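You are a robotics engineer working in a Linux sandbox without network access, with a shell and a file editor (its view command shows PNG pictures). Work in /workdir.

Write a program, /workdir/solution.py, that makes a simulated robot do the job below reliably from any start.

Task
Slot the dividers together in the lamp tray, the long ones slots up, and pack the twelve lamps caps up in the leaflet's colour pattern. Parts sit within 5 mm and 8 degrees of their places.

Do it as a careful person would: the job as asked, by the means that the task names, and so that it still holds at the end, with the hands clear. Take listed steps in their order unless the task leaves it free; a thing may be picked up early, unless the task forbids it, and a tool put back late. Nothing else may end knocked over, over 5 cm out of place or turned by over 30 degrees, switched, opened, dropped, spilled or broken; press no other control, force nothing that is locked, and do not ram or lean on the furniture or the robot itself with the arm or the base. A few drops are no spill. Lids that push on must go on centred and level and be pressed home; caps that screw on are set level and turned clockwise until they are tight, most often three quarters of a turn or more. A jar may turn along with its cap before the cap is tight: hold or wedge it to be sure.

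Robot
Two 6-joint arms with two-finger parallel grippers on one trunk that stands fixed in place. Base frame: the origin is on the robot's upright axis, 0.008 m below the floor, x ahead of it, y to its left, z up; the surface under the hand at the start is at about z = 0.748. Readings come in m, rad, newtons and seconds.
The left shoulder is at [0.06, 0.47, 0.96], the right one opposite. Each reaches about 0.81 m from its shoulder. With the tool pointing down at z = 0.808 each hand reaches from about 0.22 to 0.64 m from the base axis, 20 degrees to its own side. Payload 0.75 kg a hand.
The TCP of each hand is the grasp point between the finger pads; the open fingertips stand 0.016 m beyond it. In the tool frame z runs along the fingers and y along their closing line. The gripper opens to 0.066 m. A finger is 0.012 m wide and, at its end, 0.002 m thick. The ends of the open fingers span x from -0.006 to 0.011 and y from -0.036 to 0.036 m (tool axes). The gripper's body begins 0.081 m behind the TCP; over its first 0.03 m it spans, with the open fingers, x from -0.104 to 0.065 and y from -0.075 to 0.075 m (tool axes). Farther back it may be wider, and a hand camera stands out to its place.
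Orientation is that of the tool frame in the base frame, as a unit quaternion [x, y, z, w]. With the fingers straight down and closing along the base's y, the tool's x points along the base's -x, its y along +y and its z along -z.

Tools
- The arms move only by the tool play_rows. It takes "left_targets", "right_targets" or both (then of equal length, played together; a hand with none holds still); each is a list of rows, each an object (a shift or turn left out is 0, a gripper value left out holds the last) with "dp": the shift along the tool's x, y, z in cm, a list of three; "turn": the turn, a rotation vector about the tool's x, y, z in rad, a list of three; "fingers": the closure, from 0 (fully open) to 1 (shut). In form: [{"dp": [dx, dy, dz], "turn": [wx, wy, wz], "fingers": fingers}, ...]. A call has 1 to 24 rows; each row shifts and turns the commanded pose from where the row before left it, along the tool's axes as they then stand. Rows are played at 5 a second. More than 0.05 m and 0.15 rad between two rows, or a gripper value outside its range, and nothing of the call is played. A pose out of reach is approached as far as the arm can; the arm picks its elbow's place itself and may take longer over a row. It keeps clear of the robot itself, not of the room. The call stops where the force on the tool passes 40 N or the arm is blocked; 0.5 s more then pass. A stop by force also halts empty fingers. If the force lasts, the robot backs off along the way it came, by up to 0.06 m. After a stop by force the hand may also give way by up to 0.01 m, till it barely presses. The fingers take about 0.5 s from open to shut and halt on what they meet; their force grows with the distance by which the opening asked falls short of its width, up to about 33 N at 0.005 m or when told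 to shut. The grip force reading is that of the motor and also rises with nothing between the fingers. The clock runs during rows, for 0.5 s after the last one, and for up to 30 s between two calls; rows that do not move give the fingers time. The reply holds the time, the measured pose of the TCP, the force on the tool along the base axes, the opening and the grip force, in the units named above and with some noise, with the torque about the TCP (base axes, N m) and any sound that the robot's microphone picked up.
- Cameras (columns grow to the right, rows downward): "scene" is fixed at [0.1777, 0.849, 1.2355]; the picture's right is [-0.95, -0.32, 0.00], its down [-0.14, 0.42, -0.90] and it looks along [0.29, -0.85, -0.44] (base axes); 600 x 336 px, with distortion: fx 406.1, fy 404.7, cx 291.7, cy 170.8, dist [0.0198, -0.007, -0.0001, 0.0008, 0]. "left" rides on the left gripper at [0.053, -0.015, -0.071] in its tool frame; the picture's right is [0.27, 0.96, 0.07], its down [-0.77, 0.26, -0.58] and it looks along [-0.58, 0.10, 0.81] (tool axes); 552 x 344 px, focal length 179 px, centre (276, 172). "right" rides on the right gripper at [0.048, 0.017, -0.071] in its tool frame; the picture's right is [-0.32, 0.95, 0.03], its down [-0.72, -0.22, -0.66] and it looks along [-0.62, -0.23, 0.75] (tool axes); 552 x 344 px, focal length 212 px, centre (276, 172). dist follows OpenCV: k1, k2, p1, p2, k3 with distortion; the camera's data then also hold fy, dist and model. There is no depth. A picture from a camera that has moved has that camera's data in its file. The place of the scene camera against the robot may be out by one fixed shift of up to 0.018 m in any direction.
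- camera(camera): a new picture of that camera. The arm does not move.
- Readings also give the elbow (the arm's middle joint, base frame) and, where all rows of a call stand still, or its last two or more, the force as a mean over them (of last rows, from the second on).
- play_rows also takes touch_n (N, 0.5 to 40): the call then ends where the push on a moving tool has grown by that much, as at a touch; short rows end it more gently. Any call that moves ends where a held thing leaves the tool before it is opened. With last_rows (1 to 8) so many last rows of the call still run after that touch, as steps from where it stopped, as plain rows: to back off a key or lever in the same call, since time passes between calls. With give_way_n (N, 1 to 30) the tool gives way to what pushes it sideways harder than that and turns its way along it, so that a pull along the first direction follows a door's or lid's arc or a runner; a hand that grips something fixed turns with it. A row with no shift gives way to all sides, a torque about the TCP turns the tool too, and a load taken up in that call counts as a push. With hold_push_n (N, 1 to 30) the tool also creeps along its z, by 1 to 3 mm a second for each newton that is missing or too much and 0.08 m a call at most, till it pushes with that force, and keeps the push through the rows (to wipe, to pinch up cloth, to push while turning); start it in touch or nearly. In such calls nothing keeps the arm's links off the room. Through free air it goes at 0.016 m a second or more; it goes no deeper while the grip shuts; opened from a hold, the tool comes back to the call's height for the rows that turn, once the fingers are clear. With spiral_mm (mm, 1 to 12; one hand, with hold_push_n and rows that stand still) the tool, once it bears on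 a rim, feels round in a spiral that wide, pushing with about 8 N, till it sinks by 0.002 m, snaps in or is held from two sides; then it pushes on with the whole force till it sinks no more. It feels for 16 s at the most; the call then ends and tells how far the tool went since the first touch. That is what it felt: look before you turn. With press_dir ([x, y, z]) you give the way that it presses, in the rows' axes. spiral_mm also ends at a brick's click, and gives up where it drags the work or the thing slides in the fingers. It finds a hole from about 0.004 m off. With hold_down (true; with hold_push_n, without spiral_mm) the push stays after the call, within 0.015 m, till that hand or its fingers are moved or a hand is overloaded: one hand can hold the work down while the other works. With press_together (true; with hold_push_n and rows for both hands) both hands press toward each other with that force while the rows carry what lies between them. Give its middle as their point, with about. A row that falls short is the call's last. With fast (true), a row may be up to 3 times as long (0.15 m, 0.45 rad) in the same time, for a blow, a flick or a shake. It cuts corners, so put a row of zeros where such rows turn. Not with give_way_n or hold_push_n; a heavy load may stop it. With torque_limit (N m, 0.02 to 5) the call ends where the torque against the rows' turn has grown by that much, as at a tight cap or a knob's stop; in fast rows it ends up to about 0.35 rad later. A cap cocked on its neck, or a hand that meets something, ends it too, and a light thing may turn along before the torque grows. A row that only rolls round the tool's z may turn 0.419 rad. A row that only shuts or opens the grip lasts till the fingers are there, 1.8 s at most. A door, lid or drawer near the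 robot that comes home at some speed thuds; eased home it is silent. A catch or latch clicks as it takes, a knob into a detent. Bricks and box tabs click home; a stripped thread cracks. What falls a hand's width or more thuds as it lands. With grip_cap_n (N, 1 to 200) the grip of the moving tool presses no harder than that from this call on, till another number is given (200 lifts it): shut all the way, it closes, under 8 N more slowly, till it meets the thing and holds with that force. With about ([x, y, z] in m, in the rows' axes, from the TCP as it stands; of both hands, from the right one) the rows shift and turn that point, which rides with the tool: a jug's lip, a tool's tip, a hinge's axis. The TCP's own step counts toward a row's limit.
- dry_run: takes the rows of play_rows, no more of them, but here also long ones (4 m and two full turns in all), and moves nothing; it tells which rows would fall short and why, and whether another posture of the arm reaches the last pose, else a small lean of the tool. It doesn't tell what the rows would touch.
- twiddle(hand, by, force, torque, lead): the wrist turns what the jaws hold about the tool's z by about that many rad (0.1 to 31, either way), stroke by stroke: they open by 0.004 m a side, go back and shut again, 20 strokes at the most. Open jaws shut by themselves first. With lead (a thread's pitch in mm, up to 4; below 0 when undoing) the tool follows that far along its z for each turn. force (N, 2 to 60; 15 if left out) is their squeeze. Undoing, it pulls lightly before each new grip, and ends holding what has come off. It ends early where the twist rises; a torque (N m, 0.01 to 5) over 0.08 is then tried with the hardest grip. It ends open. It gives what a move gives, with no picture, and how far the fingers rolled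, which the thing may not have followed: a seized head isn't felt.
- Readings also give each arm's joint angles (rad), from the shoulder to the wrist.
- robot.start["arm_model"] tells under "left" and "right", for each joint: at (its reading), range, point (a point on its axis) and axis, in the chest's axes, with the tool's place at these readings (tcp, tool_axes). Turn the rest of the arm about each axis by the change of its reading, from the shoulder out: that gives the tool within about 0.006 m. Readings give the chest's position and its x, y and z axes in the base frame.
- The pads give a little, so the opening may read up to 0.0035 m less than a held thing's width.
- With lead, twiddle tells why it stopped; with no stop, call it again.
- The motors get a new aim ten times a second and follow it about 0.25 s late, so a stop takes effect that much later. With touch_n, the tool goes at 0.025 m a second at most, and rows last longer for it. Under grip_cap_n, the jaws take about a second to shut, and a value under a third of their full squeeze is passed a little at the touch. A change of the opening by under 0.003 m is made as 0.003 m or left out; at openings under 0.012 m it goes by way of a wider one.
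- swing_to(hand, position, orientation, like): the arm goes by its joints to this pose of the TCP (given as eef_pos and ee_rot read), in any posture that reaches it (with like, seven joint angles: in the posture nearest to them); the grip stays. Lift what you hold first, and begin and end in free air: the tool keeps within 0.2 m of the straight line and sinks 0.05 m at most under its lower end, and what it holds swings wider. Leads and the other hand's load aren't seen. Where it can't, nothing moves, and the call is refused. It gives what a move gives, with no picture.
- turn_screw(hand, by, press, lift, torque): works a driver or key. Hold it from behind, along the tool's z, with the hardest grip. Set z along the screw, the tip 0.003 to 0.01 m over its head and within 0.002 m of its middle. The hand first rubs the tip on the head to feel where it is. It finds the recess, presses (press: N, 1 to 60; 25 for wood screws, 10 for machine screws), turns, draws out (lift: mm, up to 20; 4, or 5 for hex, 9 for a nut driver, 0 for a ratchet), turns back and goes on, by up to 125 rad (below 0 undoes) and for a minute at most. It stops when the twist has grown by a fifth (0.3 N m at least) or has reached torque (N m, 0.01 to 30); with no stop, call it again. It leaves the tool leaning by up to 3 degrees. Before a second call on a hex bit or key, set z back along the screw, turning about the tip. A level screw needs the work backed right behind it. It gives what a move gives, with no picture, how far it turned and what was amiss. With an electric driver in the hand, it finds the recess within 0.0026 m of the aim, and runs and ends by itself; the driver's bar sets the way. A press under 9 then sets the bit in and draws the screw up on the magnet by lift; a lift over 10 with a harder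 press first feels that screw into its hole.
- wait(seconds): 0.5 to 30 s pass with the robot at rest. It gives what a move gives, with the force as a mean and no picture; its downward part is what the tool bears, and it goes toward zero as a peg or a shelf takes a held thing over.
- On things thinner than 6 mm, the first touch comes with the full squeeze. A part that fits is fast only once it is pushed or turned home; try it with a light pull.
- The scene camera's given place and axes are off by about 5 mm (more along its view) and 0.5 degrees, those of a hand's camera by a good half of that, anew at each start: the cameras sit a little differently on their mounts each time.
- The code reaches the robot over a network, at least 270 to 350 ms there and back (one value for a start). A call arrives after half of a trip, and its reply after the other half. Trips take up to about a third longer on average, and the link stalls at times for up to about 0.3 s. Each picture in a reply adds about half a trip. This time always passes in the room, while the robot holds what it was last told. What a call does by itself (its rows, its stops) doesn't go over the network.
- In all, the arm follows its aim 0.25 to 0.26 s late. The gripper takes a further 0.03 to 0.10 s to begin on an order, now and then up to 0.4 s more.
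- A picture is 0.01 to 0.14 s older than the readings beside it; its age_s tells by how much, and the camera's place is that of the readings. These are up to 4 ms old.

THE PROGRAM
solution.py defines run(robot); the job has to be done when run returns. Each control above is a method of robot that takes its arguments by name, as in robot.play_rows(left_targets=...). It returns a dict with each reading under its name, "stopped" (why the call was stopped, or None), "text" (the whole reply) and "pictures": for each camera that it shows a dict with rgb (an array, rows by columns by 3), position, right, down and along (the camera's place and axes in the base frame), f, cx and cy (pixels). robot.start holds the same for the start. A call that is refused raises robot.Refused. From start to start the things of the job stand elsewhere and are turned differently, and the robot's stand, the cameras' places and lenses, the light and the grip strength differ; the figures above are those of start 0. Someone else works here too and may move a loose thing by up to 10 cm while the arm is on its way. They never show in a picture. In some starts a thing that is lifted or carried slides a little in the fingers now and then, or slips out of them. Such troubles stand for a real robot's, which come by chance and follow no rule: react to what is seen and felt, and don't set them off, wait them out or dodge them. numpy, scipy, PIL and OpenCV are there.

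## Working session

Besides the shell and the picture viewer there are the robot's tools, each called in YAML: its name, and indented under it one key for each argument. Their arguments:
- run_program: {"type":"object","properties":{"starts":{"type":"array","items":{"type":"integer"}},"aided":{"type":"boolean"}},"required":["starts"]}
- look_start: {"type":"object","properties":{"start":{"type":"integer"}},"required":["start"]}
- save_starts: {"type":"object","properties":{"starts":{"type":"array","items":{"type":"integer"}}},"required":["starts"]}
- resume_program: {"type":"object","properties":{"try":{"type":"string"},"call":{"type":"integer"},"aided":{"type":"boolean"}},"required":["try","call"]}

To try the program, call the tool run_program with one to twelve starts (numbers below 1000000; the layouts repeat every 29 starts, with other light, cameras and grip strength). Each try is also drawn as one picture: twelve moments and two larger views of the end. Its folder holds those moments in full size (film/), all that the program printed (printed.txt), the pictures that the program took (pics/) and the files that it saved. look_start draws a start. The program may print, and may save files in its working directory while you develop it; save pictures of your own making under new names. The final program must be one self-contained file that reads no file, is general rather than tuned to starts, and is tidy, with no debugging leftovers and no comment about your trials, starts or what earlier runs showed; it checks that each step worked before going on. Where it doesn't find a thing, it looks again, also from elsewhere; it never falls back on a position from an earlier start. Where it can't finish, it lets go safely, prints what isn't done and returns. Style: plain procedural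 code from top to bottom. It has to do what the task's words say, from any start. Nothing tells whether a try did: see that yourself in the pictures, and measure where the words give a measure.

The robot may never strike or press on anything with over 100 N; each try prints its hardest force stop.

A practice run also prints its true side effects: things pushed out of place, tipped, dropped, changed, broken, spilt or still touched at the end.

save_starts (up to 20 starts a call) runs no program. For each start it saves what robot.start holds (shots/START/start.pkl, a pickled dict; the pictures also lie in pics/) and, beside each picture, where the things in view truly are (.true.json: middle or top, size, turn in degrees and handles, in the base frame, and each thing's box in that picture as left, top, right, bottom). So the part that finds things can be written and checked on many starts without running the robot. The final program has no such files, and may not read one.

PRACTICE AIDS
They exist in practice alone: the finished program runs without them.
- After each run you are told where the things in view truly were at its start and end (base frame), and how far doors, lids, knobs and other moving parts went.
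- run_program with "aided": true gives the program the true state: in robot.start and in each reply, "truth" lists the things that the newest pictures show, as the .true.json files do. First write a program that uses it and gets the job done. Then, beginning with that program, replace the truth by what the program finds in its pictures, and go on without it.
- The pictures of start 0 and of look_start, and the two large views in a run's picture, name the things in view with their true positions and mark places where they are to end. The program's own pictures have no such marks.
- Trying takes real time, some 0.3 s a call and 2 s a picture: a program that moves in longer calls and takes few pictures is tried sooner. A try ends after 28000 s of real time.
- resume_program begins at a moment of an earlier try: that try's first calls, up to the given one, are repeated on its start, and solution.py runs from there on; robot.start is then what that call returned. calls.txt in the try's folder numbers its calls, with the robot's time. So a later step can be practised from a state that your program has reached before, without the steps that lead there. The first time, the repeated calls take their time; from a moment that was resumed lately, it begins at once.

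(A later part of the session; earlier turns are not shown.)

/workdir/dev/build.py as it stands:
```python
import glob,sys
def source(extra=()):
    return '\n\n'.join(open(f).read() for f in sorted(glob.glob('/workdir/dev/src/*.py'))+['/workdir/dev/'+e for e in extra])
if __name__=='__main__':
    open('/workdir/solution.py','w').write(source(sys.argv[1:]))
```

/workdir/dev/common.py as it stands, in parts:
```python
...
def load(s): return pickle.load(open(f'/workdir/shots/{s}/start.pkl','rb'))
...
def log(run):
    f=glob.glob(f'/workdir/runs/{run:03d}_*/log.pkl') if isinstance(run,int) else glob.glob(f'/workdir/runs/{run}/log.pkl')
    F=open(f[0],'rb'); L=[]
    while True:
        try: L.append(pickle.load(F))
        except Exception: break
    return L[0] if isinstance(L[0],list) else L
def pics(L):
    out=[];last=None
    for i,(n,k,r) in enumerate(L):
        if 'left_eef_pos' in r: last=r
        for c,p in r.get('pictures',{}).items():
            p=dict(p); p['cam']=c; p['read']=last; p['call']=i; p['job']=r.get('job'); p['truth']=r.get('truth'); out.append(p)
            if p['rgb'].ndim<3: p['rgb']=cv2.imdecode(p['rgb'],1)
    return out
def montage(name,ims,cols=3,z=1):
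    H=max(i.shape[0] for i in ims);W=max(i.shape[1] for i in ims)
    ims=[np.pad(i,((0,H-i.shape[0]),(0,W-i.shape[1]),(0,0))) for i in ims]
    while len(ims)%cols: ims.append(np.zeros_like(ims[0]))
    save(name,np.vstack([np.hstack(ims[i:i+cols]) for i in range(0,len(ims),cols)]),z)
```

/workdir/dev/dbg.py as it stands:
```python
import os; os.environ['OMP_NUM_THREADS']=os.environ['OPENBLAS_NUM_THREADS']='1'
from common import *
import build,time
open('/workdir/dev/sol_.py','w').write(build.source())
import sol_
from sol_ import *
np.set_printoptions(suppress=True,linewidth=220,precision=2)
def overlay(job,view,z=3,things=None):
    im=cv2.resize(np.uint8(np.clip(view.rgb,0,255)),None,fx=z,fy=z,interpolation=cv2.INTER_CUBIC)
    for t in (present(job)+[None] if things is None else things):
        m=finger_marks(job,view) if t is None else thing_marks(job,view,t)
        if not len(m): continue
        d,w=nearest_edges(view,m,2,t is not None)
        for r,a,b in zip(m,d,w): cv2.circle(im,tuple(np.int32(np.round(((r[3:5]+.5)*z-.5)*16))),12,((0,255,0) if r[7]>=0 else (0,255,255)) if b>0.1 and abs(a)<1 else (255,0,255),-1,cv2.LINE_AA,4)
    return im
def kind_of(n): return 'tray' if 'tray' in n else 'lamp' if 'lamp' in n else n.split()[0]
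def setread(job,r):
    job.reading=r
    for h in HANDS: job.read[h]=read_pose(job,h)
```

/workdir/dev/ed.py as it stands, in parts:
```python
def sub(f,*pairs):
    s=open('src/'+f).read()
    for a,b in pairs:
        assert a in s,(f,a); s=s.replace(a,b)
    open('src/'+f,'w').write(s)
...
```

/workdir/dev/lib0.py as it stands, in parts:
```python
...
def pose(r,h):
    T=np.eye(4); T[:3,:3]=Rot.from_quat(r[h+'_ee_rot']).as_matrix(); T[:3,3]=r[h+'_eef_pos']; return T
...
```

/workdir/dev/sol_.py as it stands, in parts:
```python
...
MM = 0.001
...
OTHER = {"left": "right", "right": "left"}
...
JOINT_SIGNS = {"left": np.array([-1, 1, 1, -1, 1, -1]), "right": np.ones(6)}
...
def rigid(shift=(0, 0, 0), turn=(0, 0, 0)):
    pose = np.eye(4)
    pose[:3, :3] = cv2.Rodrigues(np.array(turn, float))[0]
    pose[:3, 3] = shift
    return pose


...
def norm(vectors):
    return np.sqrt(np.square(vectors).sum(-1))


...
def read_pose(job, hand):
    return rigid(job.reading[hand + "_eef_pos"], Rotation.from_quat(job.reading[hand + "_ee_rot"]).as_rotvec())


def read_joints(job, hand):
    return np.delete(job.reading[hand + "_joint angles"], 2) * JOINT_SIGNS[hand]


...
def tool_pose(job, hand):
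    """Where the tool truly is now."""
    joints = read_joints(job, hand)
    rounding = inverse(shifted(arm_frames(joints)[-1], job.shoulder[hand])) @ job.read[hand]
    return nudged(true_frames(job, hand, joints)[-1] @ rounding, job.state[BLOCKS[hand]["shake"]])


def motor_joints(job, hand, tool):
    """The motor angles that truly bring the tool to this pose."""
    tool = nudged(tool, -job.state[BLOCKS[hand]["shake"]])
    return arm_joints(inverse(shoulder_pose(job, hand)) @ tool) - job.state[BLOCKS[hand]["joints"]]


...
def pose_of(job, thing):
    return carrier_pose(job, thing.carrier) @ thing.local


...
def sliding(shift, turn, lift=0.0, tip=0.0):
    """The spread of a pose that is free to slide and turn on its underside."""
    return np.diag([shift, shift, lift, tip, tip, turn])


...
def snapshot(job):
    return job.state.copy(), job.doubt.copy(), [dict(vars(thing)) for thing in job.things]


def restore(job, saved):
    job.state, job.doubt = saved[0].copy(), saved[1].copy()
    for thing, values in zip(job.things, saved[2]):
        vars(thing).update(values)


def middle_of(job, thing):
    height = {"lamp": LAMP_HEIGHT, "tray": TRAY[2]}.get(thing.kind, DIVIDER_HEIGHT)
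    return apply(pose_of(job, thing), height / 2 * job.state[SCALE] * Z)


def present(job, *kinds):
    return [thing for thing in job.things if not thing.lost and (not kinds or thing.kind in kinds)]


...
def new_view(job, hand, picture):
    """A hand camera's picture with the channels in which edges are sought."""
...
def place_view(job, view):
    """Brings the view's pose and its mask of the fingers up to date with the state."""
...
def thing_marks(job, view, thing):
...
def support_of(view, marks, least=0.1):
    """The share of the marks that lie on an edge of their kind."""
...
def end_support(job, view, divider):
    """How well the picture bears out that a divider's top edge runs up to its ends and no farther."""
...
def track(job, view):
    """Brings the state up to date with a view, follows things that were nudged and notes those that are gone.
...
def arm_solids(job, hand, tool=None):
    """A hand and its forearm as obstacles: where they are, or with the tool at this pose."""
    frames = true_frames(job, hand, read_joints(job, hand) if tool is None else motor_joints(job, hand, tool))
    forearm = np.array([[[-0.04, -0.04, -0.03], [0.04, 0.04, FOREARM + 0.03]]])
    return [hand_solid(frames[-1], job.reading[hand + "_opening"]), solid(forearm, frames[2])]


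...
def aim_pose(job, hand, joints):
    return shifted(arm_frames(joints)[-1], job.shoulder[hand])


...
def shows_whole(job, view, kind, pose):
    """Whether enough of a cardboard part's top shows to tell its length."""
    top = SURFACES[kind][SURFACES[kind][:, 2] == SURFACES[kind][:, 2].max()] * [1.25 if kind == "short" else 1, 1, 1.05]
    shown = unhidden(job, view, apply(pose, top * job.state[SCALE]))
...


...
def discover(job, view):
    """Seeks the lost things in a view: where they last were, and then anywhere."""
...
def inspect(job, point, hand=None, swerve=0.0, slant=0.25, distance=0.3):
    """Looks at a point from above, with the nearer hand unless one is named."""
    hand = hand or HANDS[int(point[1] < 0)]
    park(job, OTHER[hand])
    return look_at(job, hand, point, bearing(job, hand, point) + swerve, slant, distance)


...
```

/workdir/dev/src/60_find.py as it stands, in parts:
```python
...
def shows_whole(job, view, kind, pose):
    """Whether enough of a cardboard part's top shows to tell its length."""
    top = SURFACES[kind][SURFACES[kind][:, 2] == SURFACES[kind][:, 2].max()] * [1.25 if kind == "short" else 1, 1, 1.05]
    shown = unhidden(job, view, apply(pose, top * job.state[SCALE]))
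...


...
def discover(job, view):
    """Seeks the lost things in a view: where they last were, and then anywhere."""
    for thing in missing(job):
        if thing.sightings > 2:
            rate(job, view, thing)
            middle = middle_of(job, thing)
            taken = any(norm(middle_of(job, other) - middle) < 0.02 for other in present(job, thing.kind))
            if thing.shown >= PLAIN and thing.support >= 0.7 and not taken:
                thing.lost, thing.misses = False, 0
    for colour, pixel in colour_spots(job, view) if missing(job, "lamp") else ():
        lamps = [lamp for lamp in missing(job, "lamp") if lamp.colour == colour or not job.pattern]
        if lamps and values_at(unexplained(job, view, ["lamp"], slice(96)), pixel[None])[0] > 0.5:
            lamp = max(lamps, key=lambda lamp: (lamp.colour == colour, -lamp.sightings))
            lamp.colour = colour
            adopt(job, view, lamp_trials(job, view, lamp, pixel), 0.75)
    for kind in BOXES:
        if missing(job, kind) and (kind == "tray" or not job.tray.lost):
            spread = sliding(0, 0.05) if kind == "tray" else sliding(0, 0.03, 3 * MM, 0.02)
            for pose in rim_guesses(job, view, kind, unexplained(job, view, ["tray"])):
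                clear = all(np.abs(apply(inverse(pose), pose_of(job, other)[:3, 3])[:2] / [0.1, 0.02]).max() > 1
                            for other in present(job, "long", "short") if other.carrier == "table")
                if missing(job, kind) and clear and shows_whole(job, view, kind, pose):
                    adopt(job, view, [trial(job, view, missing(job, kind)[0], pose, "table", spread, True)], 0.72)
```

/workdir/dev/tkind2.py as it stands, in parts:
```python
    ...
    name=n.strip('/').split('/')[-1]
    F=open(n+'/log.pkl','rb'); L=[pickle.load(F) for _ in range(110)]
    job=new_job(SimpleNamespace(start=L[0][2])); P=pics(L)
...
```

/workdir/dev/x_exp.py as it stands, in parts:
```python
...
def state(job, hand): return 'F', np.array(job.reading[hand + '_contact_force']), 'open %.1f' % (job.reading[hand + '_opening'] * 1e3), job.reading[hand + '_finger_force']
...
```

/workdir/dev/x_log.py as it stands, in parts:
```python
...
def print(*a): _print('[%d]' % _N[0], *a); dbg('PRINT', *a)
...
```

```bash
cd /workdir/dev; for i in $(seq 50); do [ -f /tmp/bash_jobs.1000/fc79bd5a3bdc/rc ] && break; sleep 10; done; cut -d' ' -f1 /tmp/kind2.txt | sort -u | wc -l; python3 - <<'E'
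import numpy as np
rows=[l.split() for l in open('/tmp/kind2.txt')]
A=np.array([[float(x) for x in r[3:7]] for r in rows])
print(len(A),(A[:,0]==0).sum())
for r in sorted((r for r in rows if r[3]=='0'),key=lambda r:r[5]): print(*r)
names=np.array([r[0]+'_'+r[7] for r in rows])
for s in (.72,.76,.8):
  for d in (9,.6,.55,.5,.45):
    k=(A[:,1]>=s)&(A[:,2]<d); print(s,d,'good',(k&(A[:,0]==1)).sum(),'distinct',len(set(names[k&(A[:,0]==1)])),'bad',(k&(A[:,0]==0)).sum())
E
```

```text
38
473 29
019_start81 14 long 0 0.75 0.388 0.77 2
021_start93 14 long 0 0.75 0.392 0.75 2
021_start96 13 short 0 0.90 0.519 0.58 0
022_start109 13 short 0 0.84 0.522 0.57 1
022_start109 13 long 0 0.76 0.530 0.56 1
019_start84 7 short 0 0.73 0.561 0.54 2
021_start99 3 long 0 0.74 0.576 0.63 4
022_start111 7 short 0 0.73 0.576 0.52 4
021_start96 15 short 0 0.95 0.583 0.61 0
019_start82 7 short 0 0.95 0.590 0.51 4
021_start96 15 short 0 0.91 0.591 0.60 1
021_start97 9 short 0 0.90 0.593 0.60 1
019_start83 13 short 0 0.92 0.594 0.52 0
019_start81 9 short 0 0.93 0.595 0.61 1
019_start81 9 short 0 0.93 0.596 0.61 1
022_start111 7 short 0 0.86 0.602 0.50 2
022_start111 7 short 0 0.92 0.603 0.50 3
021_start96 15 long 0 0.87 0.604 0.59 0
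021_start96 15 long 0 0.85 0.604 0.59 1
021_start97 9 long 0 0.86 0.613 0.58 0
021_start96 15 short 0 0.99 0.620 0.57 0
021_start96 15 short 0 0.99 0.666 0.53 1
021_start96 15 short 0 0.93 0.667 0.53 0
021_start92 16 short 0 0.88 0.674 0.53 1
021_start92 16 short 0 0.85 0.677 0.53 0
019_start87 15 short 0 0.85 0.679 0.53 0
019_start87 15 short 0 0.82 0.683 0.53 1
021_start92 16 long 0 0.81 0.692 0.52 1
019_start87 15 long 0 0.78 0.702 0.51 0
0.72 9 good 444 distinct 189 bad 29
0.72 0.6 good 441 distinct 189 bad 15
0.72 0.55 good 429 distinct 189 bad 5
0.72 0.5 good 412 distinct 189 bad 2
0.72 0.45 good 397 distinct 188 bad 2
0.76 9 good 444 distinct 189 bad 24
0.76 0.6 good 441 distinct 189 bad 10
0.76 0.55 good 429 distinct 189 bad 3
0.76 0.5 good 412 distinct 189 bad 0
0.76 0.45 good 397 distinct 188 bad 0
0.8 9 good 443 distinct 189 bad 22
0.8 0.6 good 440 distinct 189 bad 9
0.8 0.55 good 428 distinct 189 bad 2
0.8 0.5 good 411 distinct 189 bad 0
0.8 0.45 good 396 distinct 188 bad 0
```

```bash
cd /workdir/dev; python3 - <<'E'
from ed import *
sub('60_find.py',('''    """Whether enough of a cardboard part's top shows to tell its length."""''','''    """Whether enough of a cardboard part's top shows to tell its length: of a divider both ends, and from near by."""'''),
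("""    return shown.mean() > 0.45 and (kind == "tray" or shown[np.r_[:4, -4:0]].all())
""","""    near = norm(pose[:3, 3] - view.pose[:3, 3]) < 0.5
    return shown.mean() > 0.45 and (kind == "tray" or (near and shown[:4].all() and shown[-4:].all()))
"""),
("""            spread = sliding(0, 0.05) if kind == "tray" else sliding(0, 0.03, 3 * MM, 0.02)
""","""            spread, least = (sliding(0, 0.05), 0.72) if kind == "tray" else (sliding(0, 0.03, 3 * MM, 0.02), 0.77)
"""),("spread, True)], 0.72)","spread, True)], least)"))
E
python3 lint.py; python3 replay.py 024_start127 025_start127 | cut -c1-26 | tr '\n' ';'; python3 build.py x_log.py; grep -l "isn't where" ../runs/0{19,21,22}*/out.txt | head -20; grep -h -B3 "divider isn't where" ../runs/0{19,21,22}*/out.txt | cut -c1-200 | head -60
```

```text
unused ['run'] twice set()
run unused set() undefined {'setback'} shadow set()
2154 lines
006_left.png True 1008 sca;009_left.png True 1209 sca;012_left.png True 120a sca;015_left.png True 120b sca;018_left.png True 120c sca;021_left.png True 120c sca;025_right.png True 121c sc;028_right.png True 122c sc;031_right.png True 122c sc;034_right.png True 122c sc;037_right.png True 122c sc;040_right.png True 123c sc;043_right.png True 123c sc;046_right.png True 123c sc;049_right.png True 123c sc;052_right.png True 123c sc;056_left.png True 123c sca;059_left.png True 123c sca;063_right.png True 123c sc;067_left.png True 123c sca;../runs/019_start76/out.txt
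../runs/019_start78/out.txt
../runs/021_start90/out.txt
../runs/021_start91/out.txt
../runs/022_start100/out.txt
../runs/022_start102/out.txt
../runs/022_start108/out.txt
../runs/022_start111/out.txt
[45 133]   look l take 0.5s o27.9 tray 0.00/0 it 0.98/123 tilt 0.1 pad [ 34.7  -1.4 148.8] ang 20.1 | true [ 0.8 -0.3 -1.5] 0
[47 137]   look l close_in 0.7s o27.9 tray 0.00/0 it 1.00/148 tilt 0.2 pad [34.5 -0.3 81.8] ang 20.0 | true [ 0.6 -0.3 -1.5] 0 low#11 0.32/36
[49 140]   look l close_in 0.7s o27.9 tray 0.00/0 it 0.30/148 tilt 0.2 pad [35.6  0.1 45.6] ang 19.6 | true [ 0.4 -0.4 -1.3] 0 low#2 0.30/148
[49 140] PRINT Setback: the long divider isn't where it was
--
[51 144]   look l take 0.5s o27.9 tray 0.00/0 it 0.96/121 tilt 0.3 pad [ 35.2  -1.3 147.2] ang 19.2 | true [ 0.5 -0.4 -1.2] 0
[53 149]   look l close_in 0.6s o27.9 tray 0.00/0 it 1.00/148 tilt 0.4 pad [35.4 -1.  81. ] ang 20.0 | true [ 0.5 -0.4 -1.2] 0 low#11 0.33/34
[55 152]   look l close_in 0.6s o27.9 tray 0.00/0 it 0.29/150 tilt 0.4 pad [34.4  0.4 44.6] ang 19.7 | true [ 0.4 -0.4 -1.3] 0 low#2 0.29/150
[55 152] PRINT Setback: the long divider isn't where it was
--
[73 164]   look l look_at 0.5s o65.9 tray 0.00/0 it 0.94/100 tilt 0.2 pad [ 35.8   3.  242.7] ang 0.0
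[76 173]   look l close_in 0.4s o27.9 tray 0.00/0 it 0.95/106 tilt 0.1 pad [-21.3  -0.7  77.3] ang -49.6
[78 176]   look l close_in 0.4s o27.9 tray 0.00/0 it 0.25/24 tilt 0.1 pad [-20.5  -0.6  42.1] ang -49.7 low#1 0.25/24
[78 176] PRINT Setback: the long divider isn't where it was
--
[81 186]   look l look_at 0.6s o65.9 tray 0.00/0 it 0.95/99 tilt 0.1 pad [ 35.2   3.8 242. ] ang -0.0
[84 195]   look l close_in 0.3s o27.9 tray 0.00/0 it 0.95/100 tilt 0.1 pad [-19.4   1.3  78.6] ang -49.8
[86 198]   look l close_in 0.5s o27.9 tray 0.00/0 it 0.25/22 tilt 0.1 pad [-18.9   0.4  41.3] ang -49.7 low#1 0.25/22
[86 198] PRINT Setback: the long divider isn't where it was
--
[136 279] MOVE short divider #4 right  margin 8.1 tilt 20 [ 372.9 -254.9  788.2] [493.1 -28.1 788.2]
[139 287]   look r look_at 0.7s o65.5 tray 0.96/84 it 0.30/112 tilt 0.4 pad [-31.    9.3 240.5] ang 0.6 low#4 0.30/112
[141 290]   look r look_at 2.5s o65.5 tray 0.97/167 it 0.30/99 tilt 0.4 pad [-32.5  -5.8 242. ] ang 0.7 short#4 LOST
[141 290] PRINT Setback: the short divider isn't where it was
```

run_program:
  starts: [134,129]

```text
start 134: the program ran to its end; ended at 979 s after 544 calls; force stops 0; side effects: none; picture: runs/026_start134/film.png
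truly, at the start (base frame, m): lamp tray middle [0.468, -0.045, 0.771], turned -2.0 degrees; long divider middle [0.294, 0.33, 0.779], turned -95.0 degrees; long divider middle [0.336, 0.326, 0.779], turned -95.0 degrees; short divider middle [0.338, -0.215, 0.779], turned 85.0 degrees; short divider middle [0.38, -0.218, 0.779], turned 85.0 degrees; short divider middle [0.422, -0.222, 0.779], turned 85.0 degrees; red lamp middle [0.513, 0.177, 0.798], turned 119.0 degrees; blue lamp middle [0.478, -0.276, 0.798], turned 131.0 degrees; yellow lamp middle [0.463, -0.497, 0.798], turned -147.0 degrees; red lamp middle [0.676, -0.319, 0.798], turned -7.0 degrees; blue lamp middle [0.476, 0.229, 0.798], turned 168.0 degrees; yellow lamp middle [0.433, 0.319, 0.798], turned 75.0 degrees; red lamp middle [0.566, 0.288, 0.798], turned 118.0 degrees; blue lamp middle [0.39, 0.102, 0.798], turned -149.0 degrees; yellow lamp middle [0.65, -0.425, 0.798], turned 24.0 degrees; red lamp middle [0.546, -0.18, 0.798], turned 22.0 degrees
truly, at the end (base frame, m): lamp tray middle [0.469, -0.044, 0.771], turned -2.0 degrees; long divider middle [0.47, -0.018, 0.778], turned 178.0 degrees; long divider middle [0.468, -0.07, 0.778], turned -2.0 degrees; short divider middle [0.521, -0.046, 0.778], turned -92.0 degrees; short divider middle [0.469, -0.044, 0.778], turned 88.0 degrees; short divider middle [0.417, -0.042, 0.778], turned 88.0 degrees; red lamp middle [0.446, 0.009, 0.802], turned 104.0 degrees; blue lamp middle [0.39, -0.04, 0.802], turned 150.0 degrees; yellow lamp middle [0.493, -0.099, 0.802], turned -102.0 degrees; red lamp middle [0.545, -0.098, 0.802], turned 7.0 degrees; blue lamp middle [0.497, 0.007, 0.802], turned 152.0 degrees; yellow lamp middle [0.391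, 0.012, 0.802], turned 41.0 degrees; red lamp middle [0.388, -0.094, 0.802], turned 89.0 degrees; blue lamp middle [0.547, -0.046, 0.802], turned -165.0 degrees; yellow lamp middle [0.549, 0.007, 0.802], turned 38.0 degrees; red lamp middle [0.493, -0.045, 0.802], turned 37.0 degrees
[544] Done: the dividers are slotted together and the lamps stand in the leaflet's pattern.

start 129: the program ran to its end; ended at 1214 s after 621 calls; force stops 0; side effects: none; picture: runs/026_start129/film.png
truly, at the start (base frame, m): lamp tray middle [0.458, -0.106, 0.768], turned -89.0 degrees; long divider middle [0.326, 0.225, 0.777], turned -105.0 degrees; long divider middle [0.368, 0.214, 0.777], turned -105.0 degrees; short divider middle [0.205, -0.4, 0.772], turned 73.0 degrees; short divider middle [0.265, -0.422, 0.777], turned 74.0 degrees; short divider middle [0.307, -0.434, 0.777], turned 74.0 degrees; blue lamp middle [0.422, -0.407, 0.797], turned 135.0 degrees; yellow lamp middle [0.679, 0.246, 0.797], turned 167.0 degrees; red lamp middle [0.53, 0.295, 0.797], turned -117.0 degrees; blue lamp middle [0.284, -0.167, 0.797], turned 53.0 degrees; yellow lamp middle [0.642, -0.365, 0.797], turned -118.0 degrees; red lamp middle [0.331, 0.025, 0.797], turned -148.0 degrees; blue lamp middle [0.353, -0.275, 0.797], turned 140.0 degrees; yellow lamp middle [0.508, -0.323, 0.797], turned 77.0 degrees; red lamp middle [0.39, -0.469, 0.797], turned -5.0 degrees; blue lamp middle [0.434, 0.211, 0.797], turned -163.0 degrees
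truly, at the end (base frame, m): lamp tray middle [0.455, -0.106, 0.768], turned -89.0 degrees; long divider middle [0.483, -0.106, 0.776], turned -89.0 degrees; long divider middle [0.428, -0.106, 0.776], turned 91.0 degrees; short divider middle [0.454, -0.051, 0.776], turned -179.0 degrees; short divider middle [0.455, -0.106, 0.776], turned 1.0 degrees; short divider middle [0.456, -0.16, 0.776], turned 1.0 degrees; blue lamp middle [0.456, -0.134, 0.802], turned 169.0 degrees; yellow lamp middle [0.455, -0.024, 0.802], turned 170.0 degrees; red lamp middle [0.399, -0.134, 0.802], turned 156.0 degrees; blue lamp middle [0.399, -0.024, 0.802], turned -154.0 degrees; yellow lamp middle [0.509, -0.134, 0.802], turned -80.0 degrees; red lamp middle [0.454, -0.079, 0.802], turned 155.0 degrees; blue lamp middle [0.403, -0.189, 0.802], turned 160.0 degrees; yellow lamp middle [0.458, -0.188, 0.802], turned 111.0 degrees; red lamp middle [0.511, -0.187, 0.802], turned 60.0 degrees; blue lamp middle [0.509, -0.078, 0.802], turned 110.0 degrees
[101] Setback: not found: short
[185] Setback: the long divider isn't where it was
[191] Setback: the long divider isn't where it was
[621] Done: the dividers are slotted together and the lamps stand in the leaflet's pattern.
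```

```bash
cd /workdir/dev; head -95 ../runs/026_start129/out.txt | cut -c1-170; cat > t_w.py <<'E'
from dbg import *
_t=sol_.trial; _s=sol_.shows_whole; out=[]
def near(p): return norm(p[:2,3]-[.205,-.4])<.03
def tr(job,view,thing,pose,carrier,spread,sighted=False):
    r=_t(job,view,thing,pose,carrier,spread,sighted)
    if thing.kind=='short' and sighted and near(pose):
        s=snapshot(job); restore(job,r[1]); place_view(job,view); m=thing_marks(job,view,thing)
        out.append('%.2f (raw %.2f end %.2f sup %.2f) %s'%(r[0],support_of(view,m),end_support(job,view,thing),thing.support,middle_of(job,thing)*1e3)); ims.append(overlay(job,view,1,[thing]))
        restore(job,s); place_view(job,view)
    return r
def sw(job,view,kind,pose):
    r=_s(job,view,kind,pose)
    if kind=='short' and near(pose): out.append('whole%d'%r)
    return r
sol_.trial=tr; sol_.shows_whole=sw; ims=[]
L=log('026_start129'); P=pics(L)
for p in P[9:80]:
    job=SimpleNamespace(**pickle.loads(p['job'])); setread(job,p['read']); v=new_view(job,p['cam'],p); out.clear()
    if job.pattern: break
    if p['cam']=='left': continue
    if track(job,v): discover(job,v)
    print(p['call'],_s(job,v,'short',rigid([.205,-.4,job.state[1]],np.radians(73)*Z)),out)
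montage('a.png',ims[:9],3,1)
E
python3 t_w.py
```

```text
[5 7]   look l look_at 5.6s o66.1 tray 0.98/208 1009
[7 15]   look l look_at 4.1s o66.1 tray 0.87/187 120a
[9 22]   look l look_at 1.8s o66.1 tray 0.00/0 120a
[11 27]   look l look_at 2.3s o66.1 tray 0.94/200 120c
[13 33]   look l look_at 2.1s o66.1 tray 0.83/111 120c
[15 38]   look l look_at 2.4s o66.1 tray 0.88/8 120c
[18 49]   look r look_at 2.0s o66.1 tray 0.99/419 120c
[20 54]   look r look_at 2.6s o66.1 tray 0.98/219 122c
[22 59]   look r look_at 2.2s o66.1 tray 0.00/0 122c
[24 65]   look r look_at 2.4s o66.1 tray 0.99/222 122c
[26 71]   look r look_at 2.0s o66.1 tray 0.97/290 122c
[28 76]   look r look_at 2.3s o66.1 tray 0.97/116 122c
[30 83]   look r look_at 2.2s o66.1 tray 0.00/0 122c
[32 88]   look r look_at 2.5s o66.1 tray 0.91/125 122c
[34 93]   look r look_at 2.5s o66.1 tray 0.98/216 122c
[36 98]   look r look_at 2.9s o66.1 tray 1.00/33 122c
[39 105]   look l look_at 2.6s o66.1 tray 0.87/53 122c
[42 113]   look r look_at 2.1s o66.1 tray 0.98/243 122c
[44 118]   look r look_at 2.8s o66.1 tray 0.93/218 122c
[47 126]   look l look_at 2.0s o66.1 tray 0.87/312 122c
[50 134]   look r look_at 2.2s o66.1 tray 0.94/236 122c
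[52 138]   look r look_at 2.6s o66.1 tray 1.00/26 122c
[55 147]   look l look_at 2.3s o66.1 tray 1.00/202 122c
[58 155]   look r look_at 2.5s o66.1 tray 0.94/269 122c
[60 162]   look r look_at 2.5s o66.1 tray 0.86/281 122c
[63 171]   look l look_at 2.4s o66.1 tray 0.94/259 122c
[66 180]   look r look_at 2.4s o66.1 tray 0.89/252 122c
[68 186]   look r look_at 2.6s o66.1 tray 0.92/236 122c
[70 191]   look r look_at 2.5s o66.1 tray 0.90/281 122c
[72 197]   look r look_at 2.9s o66.1 tray 0.90/200 122c low#2 0.50/63
[74 202]   look r look_at 2.6s o66.1 tray 0.95/138 122c
[77 210]   look l look_at 2.2s o66.1 tray 0.94/148 122c
[80 217]   look r look_at 2.6s o66.1 tray 0.96/95 122c
[82 224]   look r look_at 2.3s o66.1 tray 0.00/0 122c
[84 231]   look r look_at 2.0s o66.1 tray 1.00/87 122c
[86 236]   look r look_at 2.2s o66.1 tray 0.00/0 122c
[88 241]   look r look_at 2.3s o66.1 tray 0.00/0 122c
[91 250]   look l look_at 2.0s o66.1 tray 1.00/3 122c
[94 258]   look r look_at 2.1s o66.1 tray 0.99/273 122c
[96 265]   look r look_at 2.3s o66.1 tray 0.00/0 122c
[99 275]   look l look_at 2.7s o66.1 tray 0.94/231 122c
[101 279]   look l look_at 2.8s o66.1 tray 0.91/158 122c
[101 279] PRINT Setback: not found: short
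[103 285]   look l look_at 4.1s o66.1 tray 0.96/196 110c
[105 292]   look l look_at 4.2s o66.1 tray 0.86/200 120c
[107 298]   look l look_at 2.0s o66.1 tray 0.00/0 120c
[109 303]   look l look_at 2.4s o66.1 tray 0.94/196 120c
[111 309]   look l look_at 2.1s o66.1 tray 0.87/105 120c
[113 314]   look l look_at 2.3s o66.1 tray 1.00/11 120c
[116 324]   look r look_at 2.4s o66.1 tray 0.99/404 120c
[118 329]   look r look_at 2.5s o66.1 tray 0.97/216 122c
[120 334]   look r look_at 2.3s o66.1 tray 0.00/0 122c
[122 339]   look r look_at 2.6s o66.1 tray 1.00/217 122c
[124 345]   look r look_at 2.5s o66.1 tray 0.97/280 122c
[126 351]   look r look_at 2.4s o66.1 tray 0.98/116 122c
[128 358]   look r look_at 2.5s o66.1 tray 0.91/175 122c
[130 363]   look r look_at 2.3s o66.1 tray 0.69/106 123c
[132 367]   look r look_at 0.7s o66.1 tray 0.90/59 123c
[134 370]   look r look_at 0.8s o66.1 tray 0.86/172 123c
[136 375]   look r look_at 0.3s o66.1 tray 1.00/123 123c
[139 382]   look l look_at 0.5s o66.1 tray 1.00/139 123c
[142 390]   look r look_at 0.3s o66.1 tray 0.00/0 123c
[144 392]   look r look_at 0.3s o66.1 tray 0.00/0 123c
[144 392] MOVE long divider #2 right  margin 9.0 tilt 30 [311.  164.7 800.7] [ 496.8 -165.4  800. ]
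[146 398]   look r look_at 0.4s o66.1 tray 0.00/0 it 0.98/88 tilt 0.1 pad [-114.5    0.3  206.2] ang -25.5
[149 402]   look r close_in 0.3s o28.1 tray 0.00/0 it 1.00/119 tilt 0.1 pad [-71.8   0.4  76.3] ang -29.1
[151 405]   look r close_in 0.3s o28.1 tray 0.00/0 it 0.94/86 tilt 0.1 pad [-72.8  -0.1  40.4] ang -29.5
[154 409]    settle 3 [0.2 1.5 3.7] -> [ 0.3 -1.6  0. ]
[156 411]   look r pick_up 0.3s o3.1 tray 0.00/0 it 1.00/8 tilt 0.3 pad [-70.5  -0.1  43.4] ang -30.1
[158 414]   look r pick_up 0.3s o3.1 tray 0.00/0 it 0.90/8 tilt 0.8 pad [-70.6  -0.1  43.3] ang -30.1
[160 419]   look r watch 0.5s o3.1 tray 1.00/257 it 0.96/8 tilt 0.3 pad [-70.5  -0.1  43.4] ang -30.1
[162 424]   look l look_at 0.6s o66.1 tray 1.00/306 it 0.99/44 tilt 0.8 pad [-71.    0.1  42.8] ang -30.7
[164 428]   look r watch 0.4s o3.1 tray 1.00/326 it 1.00/9 tilt 0.2 pad [-70.8   0.1  42.9] ang -30.6
[165 428]   look l look_at 0.4s o66.1 tray 0.99/233 it 0.94/44 tilt 0.3 pad [-70.8   0.   43.3] ang -30.5
[167 432]    settle 2 [-0.9  0.4 -5.2] -> [-1.1  0.4 -1.7]
[168 433]    down [-0.4 -0.7 -0.9] F [3.9 1.2 5.5]
[169 435]    down [-0.3 -0.3  0.6] F [3.7 1.2 6. ]
[170 436]    down [-1.  -1.1  0.2] F [5.  2.  5.9]
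[171 438]    down [-0.7 -0.6 -0.1] F [-3.3 -1.4  5.4]
[172 439]    down [-1.4 -0.4 -1.4] F [4.7 1.1 4.2]
[173 440]    down [1.1 0.6 1.8] F [-13.   -6.4   6.3]
[174 440]   look r watch 0.3s o3.1 tray 0.74/337 it 1.00/0 tilt 0.4 pad [-70.8   0.1  43.3] ang -30.5
[175 440]   look l look_at 0.4s o66.1 tray 0.97/237 it 0.90/63 tilt 0.4 pad [-70.7   0.1  43.7] ang -30.3
[178 446]   look r confirm 0.4s o14.0 tray 1.00/331 it 0.96/76 tilt 0.0 pad [-72.5   0.2 145.2] ang -30.1
[178 446] END [ 1. -0.  0.] tray [466.8 -93.6] empty 17
[178 446] MOVE long divider #1 left  margin 9.0 tilt -30 [377.8 250.9 797.8] [438.2 -67.2 796.6]
[181 455]   look l pick_up 0.3s o28.1 tray 0.00/0 it 0.97/147 tilt 0.1 pad [ 20.1   1.9 144.6] ang 29.7
[183 458]   look l close_in 0.3s o28.1 tray 0.00/0 it 0.99/165 tilt 0.1 pad [21.8 -1.4 80.7] ang 29.8
[185 460]   look l close_in 0.5s o28.1 tray 0.00/0 it 0.30/184 tilt 0.1 pad [20.8 -1.5 43.8] ang 30.0 low#1 0.30/184
[185 460] PRINT Setback: the long divider isn't where it was
[186 464] MOVE long divider #1 left  margin 9.0 tilt -30 [378.7 251.3 797.8] [438.2 -67.2 796.6]
[187 464]   look l pick_up 0.3s o28.1 tray 0.00/0 it 0.97/141 tilt 0.1 pad [ 23.4  -1.5 145.9] ang 29.6
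[189 467]   look l close_in 0.3s o28.1 tray 0.00/0 it 1.00/166 tilt 0.1 pad [21.1  0.1 80.2] ang 30.1
[191 469]   look l close_in 0.5s o28.1 tray 0.00/0 it 0.30/179 tilt 0.0 pad [20.3  0.9 43.5] ang 30.1 low#1 0.30/179
[191 469] PRINT Setback: the long divider isn't where it was
18 False []
20 False []
22 False []
24 False []
26 False []
28 False []
30 False ['whole0']
32 False []
34 False []
36 False []
42 False []
44 False []
50 False []
52 False []
58 False []
60 False []
66 False ['whole0']
68 False []
70 False []
72 False ['whole0']
74 False []
80 False []
82 False []
84 False []
86 False []
88 False []
94 False []
96 False []
116 False []
118 False []
120 False []
122 False []
124 False []
126 False []
128 False []
130 False ['whole1', 'whole1', '0.97 (raw 0.97 end 1.00 sup 0.97) [ 217.35 -392.77  775.38]']
132 True []
134 False []
136 False []
142 False []
144 False []
```

View /workdir/view/a.png

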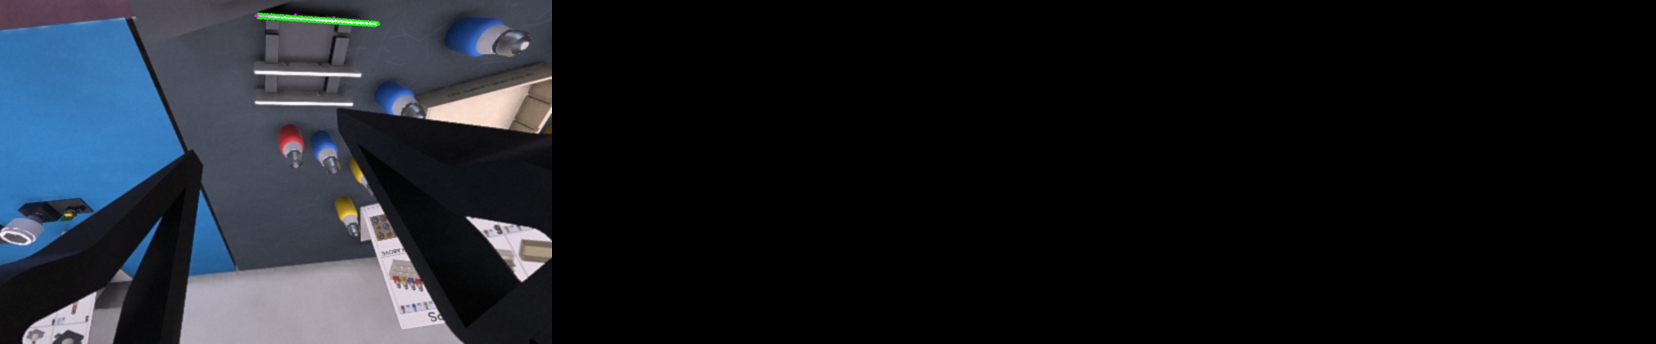

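```bash
cd /workdir/dev; cat > t_w.py <<'E'
from dbg import *
L=log('026_start129'); P=pics(L); ims=[]
for p in P:
    if p['call'] in (20,28,30,32,34,36,44,52,60,66,72,185):
        job=SimpleNamespace(**pickle.loads(p['job'])); setread(job,p['read']); v=new_view(job,p['cam'],p); track(job,v)
        im=overlay(job,v,1) if p['call']==185 else p['rgb'].copy(); cv2.putText(im,'%d %s'%(p['call'],np.int32(v.pose[:3,3]*1e3)),(5,330),0,.6,(255,255,0),2); ims.append(im)
montage('a.png',ims,3,1)
E
python3 t_w.py; grep -n "def bearing" -A6 src/*.py
```

```text
src/70_plan.py:221:def bearing(job, hand, point):
src/70_plan.py-222-    return np.arctan2(*(point - job.shoulder[hand])[1::-1])
src/70_plan.py-223-
src/70_plan.py-224-
src/70_plan.py-225-def remoteness(job, pose, pick=min):
src/70_plan.py-226-    return pick(norm(pose[:2, 3] - shoulder_pose(job, hand)[:2, 3]) for hand in HANDS)
src/70_plan.py-227-
```

View /workdir/view/a.png

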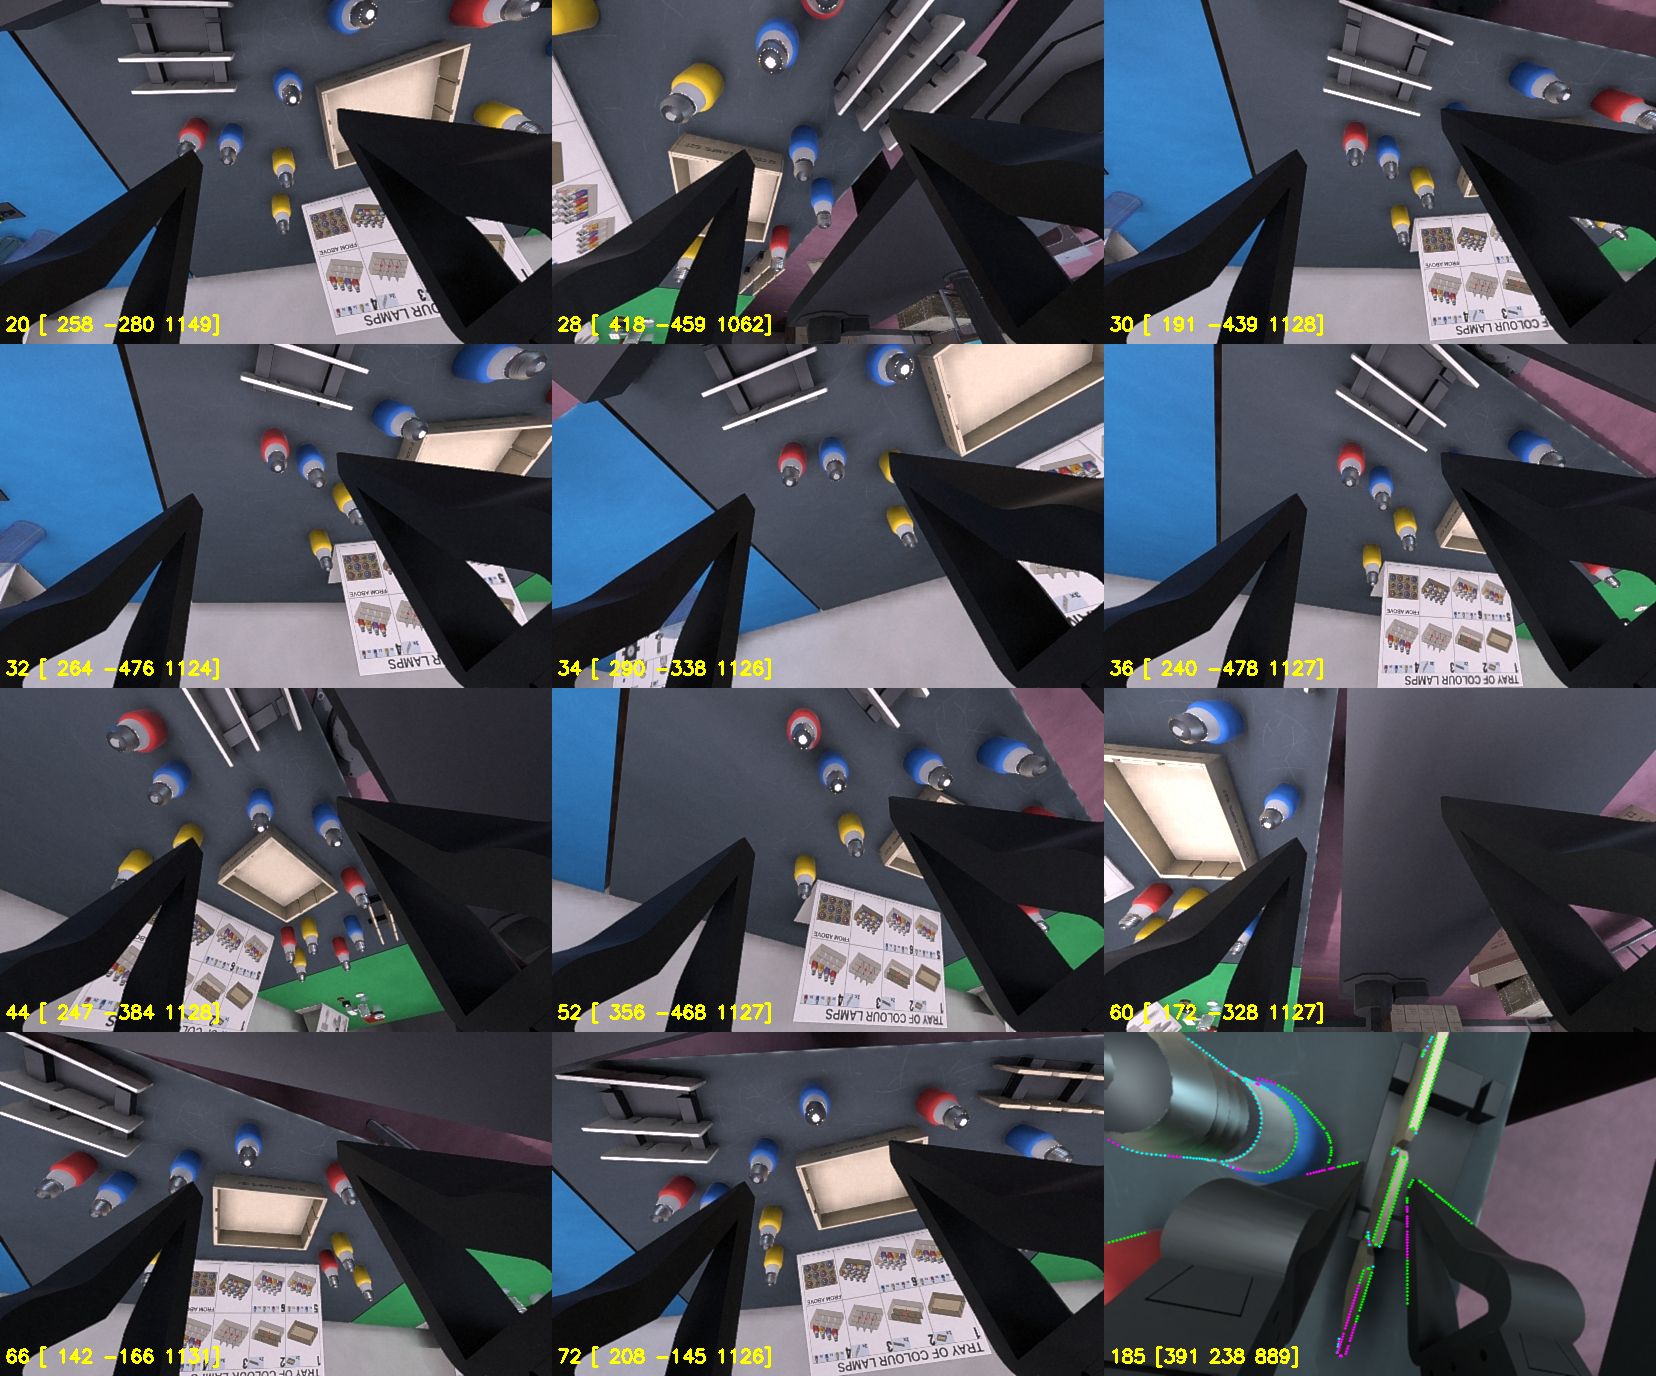

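```bash
cd /workdir/dev; cat > t_sh.py <<'E'
from dbg import *
import re
for f in sorted(glob.glob('../runs/0[12][91256]_*/out.txt')):
    if int(f[8:11])<19: continue
    calls=[int(m.group(1)) for m in re.finditer(r"\[(\d+) \d+\] PRINT Setback: the \w+ divider isn't where",open(f).read())]
    if not calls: continue
    F=open(f.replace('out.txt','log.pkl'),'rb'); L=[pickle.load(F) for _ in range(max(calls)+1)]
    for p in pics(L):
        if p['call'] in calls:
            job=SimpleNamespace(**pickle.loads(p['job'])); setread(job,p['read']); v=new_view(job,p['cam'],p)
            t=min(present(job,'long','short'),key=lambda t:norm((middle_of(job,t)-tool_pose(job,p['cam'])[:3,3])@pose_of(job,t)[:3,:3]*[.2,1,0])); track(job,v); m=thing_marks(job,v,t)
            print(f[8:-8],p['call'],t.kind,'cam h %.3f'%(v.pose[2,3]-job.state[1]),'raw %.2f end %.2f sup %.2f/%d'%(support_of(v,m),end_support(job,v,t),t.support,t.shown),t.misses,t.lost)
E
python3 t_sh.py
cat > t_se.py <<'E'
from dbg import *
import sys
rng=np.random.default_rng(1)
def fake_travel(job,hand,pose,opening=None):
    r=dict(job.reading); q=motor_joints(job,hand,pose); T=aim_pose(job,hand,q)
    r[hand+'_eef_pos']=T[:3,3]; r[hand+'_ee_rot']=Rotation.from_matrix(T[:3,:3]).as_quat(); r[hand+'_joint angles']=np.insert(q*JOINT_SIGNS[hand],2,0); setread(job,r)
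V={}
def fake_look(job,hand):
    v=V[hand]; v.screens=arm_solids(job,OTHER[hand]); place_view(job,v); return v
sol_.travel=fake_travel; sol_.look=fake_look
seen=set(); res=[]
for n in sorted(glob.glob('../runs/0[12][912]_*'))[::-1]:
    lay=int(n.split('start')[1])%29
    if lay in seen or int(n[8:11])<19 or lay%2!=int(sys.argv[1]): continue
    seen.add(lay)
    F=open(n+'/log.pkl','rb'); L=[pickle.load(F) for _ in range(110)]; P=pics(L)
    p=next(p for p in P[15:] if pickle.loads(p['job'])['pattern']); p=P[P.index(p)-1] if False else P[[q['call'] for q in P].index(p['call'])-1]
    job=SimpleNamespace(**pickle.loads(p['job'])); setread(job,p['read'])
    for q in (P[3],P[9]): V[q['cam']]=new_view(job,q['cam'],q)
    setread(job,p['read']); row=[]
    for t in present(job,'long','short'):
        t.lost=True; leads=present(job,t.kind); r=[]
        for scheme in 'ABC':
            ok=0
            for k in range(20):
                lead=leads[rng.integers(len(leads))]; place=middle_of(job,lead)[:2]
                place+={'A':0.1,'B':0.05,'C':0.05}[scheme]*rng.normal(size=2)
                if scheme=='C': v=inspect(job,np.r_[place,job.state[1]+.04],swerve=rng.uniform(-.9,.9),slant=rng.uniform(0,.3),distance=.4)
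                else: v=inspect(job,np.r_[place,job.state[1]+.04],swerve=rng.uniform(-.9,.9),distance=.36)
                ok+=bool(v and shows_whole(job,v,t.kind,pose_of(job,t)))
            r.append(ok)
        t.lost=False; row.append(r)
    print(lay,np.array(row).T.tolist(),flush=True)
E
python3 t_se.py 0 > /tmp/a & python3 t_se.py 1 > /tmp/b; wait; sort -n /tmp/a /tmp/b
```

```text
019_start78 49 long cam h 0.149 raw 0.75 end 0.00 sup 0.30/148 1 False
019_start78 55 long cam h 0.148 raw 0.77 end 0.00 sup 0.29/150 1 False
021_start90 78 long cam h 0.063 raw 0.56 end 0.67 sup 0.25/24 1 False
021_start90 86 long cam h 0.062 raw 0.56 end 1.00 sup 0.25/22 1 False
022_start108 141 short cam h 0.319 raw 0.60 end 0.00 sup 0.30/99 2 True
026_start129 185 long cam h 0.146 raw 0.78 end 0.00 sup 0.30/184 1 False
026_start129 191 long cam h 0.146 raw 0.79 end 0.00 sup 0.30/179 1 False
0 [[7, 11, 13, 6, 12], [11, 13, 14, 14, 13], [11, 12, 15, 14, 15]]
1 [[6, 9, 8, 9, 14], [13, 8, 13, 16, 13], [8, 14, 15, 15, 17]]
2 [[11, 12, 9, 10, 11], [13, 16, 10, 18, 16], [16, 18, 14, 19, 18]]
3 [[5, 7, 11, 13, 6], [11, 9, 12, 12, 10], [10, 11, 14, 17, 12]]
4 [[6, 9, 5, 13, 5], [9, 13, 10, 16, 8], [10, 17, 13, 13, 6]]
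5 [[11, 13, 6, 10, 9], [18, 12, 3, 13, 13], [20, 18, 5, 15, 16]]
6 [[5, 3, 6, 1, 8], [10, 4, 8, 4, 12], [10, 5, 5, 6, 13]]
7 [[8, 11, 9, 7, 8], [16, 16, 11, 15, 12], [16, 14, 14, 14, 7]]
8 [[7, 7, 8, 12, 12], [12, 10, 10, 17, 20], [17, 11, 14, 15, 18]]
9 [[8, 8, 10, 12, 11], [14, 6, 14, 18, 12], [14, 7, 17, 18, 12]]
10 [[4, 9, 9, 12, 10], [9, 14, 13, 13, 10], [12, 18, 15, 18, 14]]
11 [[12, 9, 10, 10, 10], [11, 13, 16, 15, 12], [13, 20, 18, 17, 17]]
12 [[12, 3, 7, 7, 10], [14, 14, 15, 9, 16], [18, 13, 14, 11, 17]]
13 [[12, 9, 10, 10, 2], [13, 5, 13, 12, 6], [12, 5, 14, 10, 6]]
14 [[9, 7, 9, 10, 4], [15, 8, 13, 12, 6], [14, 7, 17, 14, 12]]
15 [[13, 9, 2, 5, 10], [15, 9, 2, 10, 9], [17, 15, 3, 5, 13]]
16 [[10, 7, 9, 7, 14], [17, 11, 10, 16, 12], [15, 12, 12, 16, 16]]
17 [[8, 7, 12, 9, 11], [13, 9, 15, 12, 4], [16, 10, 16, 15, 7]]
18 [[7, 5, 9, 7, 8], [12, 12, 5, 11, 14], [14, 14, 7, 11, 16]]
19 [[9, 12, 8, 9, 10], [13, 17, 7, 12, 15], [16, 16, 6, 12, 19]]
20 [[10, 9, 5, 7, 7], [15, 10, 2, 10, 14], [10, 8, 5, 10, 17]]
21 [[12, 7, 4, 9, 11], [14, 13, 3, 4, 15], [17, 15, 6, 8, 15]]
22 [[11, 7, 10, 9, 12], [13, 13, 16, 5, 16], [11, 13, 13, 8, 15]]
23 [[7, 9, 8, 11, 9], [12, 13, 13, 12, 11], [10, 14, 16, 17, 11]]
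24 [[11, 7, 7, 9, 7], [13, 4, 10, 7, 15], [11, 3, 10, 10, 17]]
25 [[8, 7, 5, 6, 4], [16, 9, 11, 12, 7], [19, 10, 16, 11, 11]]
26 [[6, 10, 12, 15, 13], [9, 11, 15, 18, 13], [9, 14, 17, 17, 13]]
27 [[15, 11, 6, 11, 6], [17, 15, 7, 11, 9], [19, 20, 4, 14, 11]]
28 [[5, 13, 8, 11, 9], [12, 14, 11, 16, 13], [16, 18, 13, 12, 16]]
```

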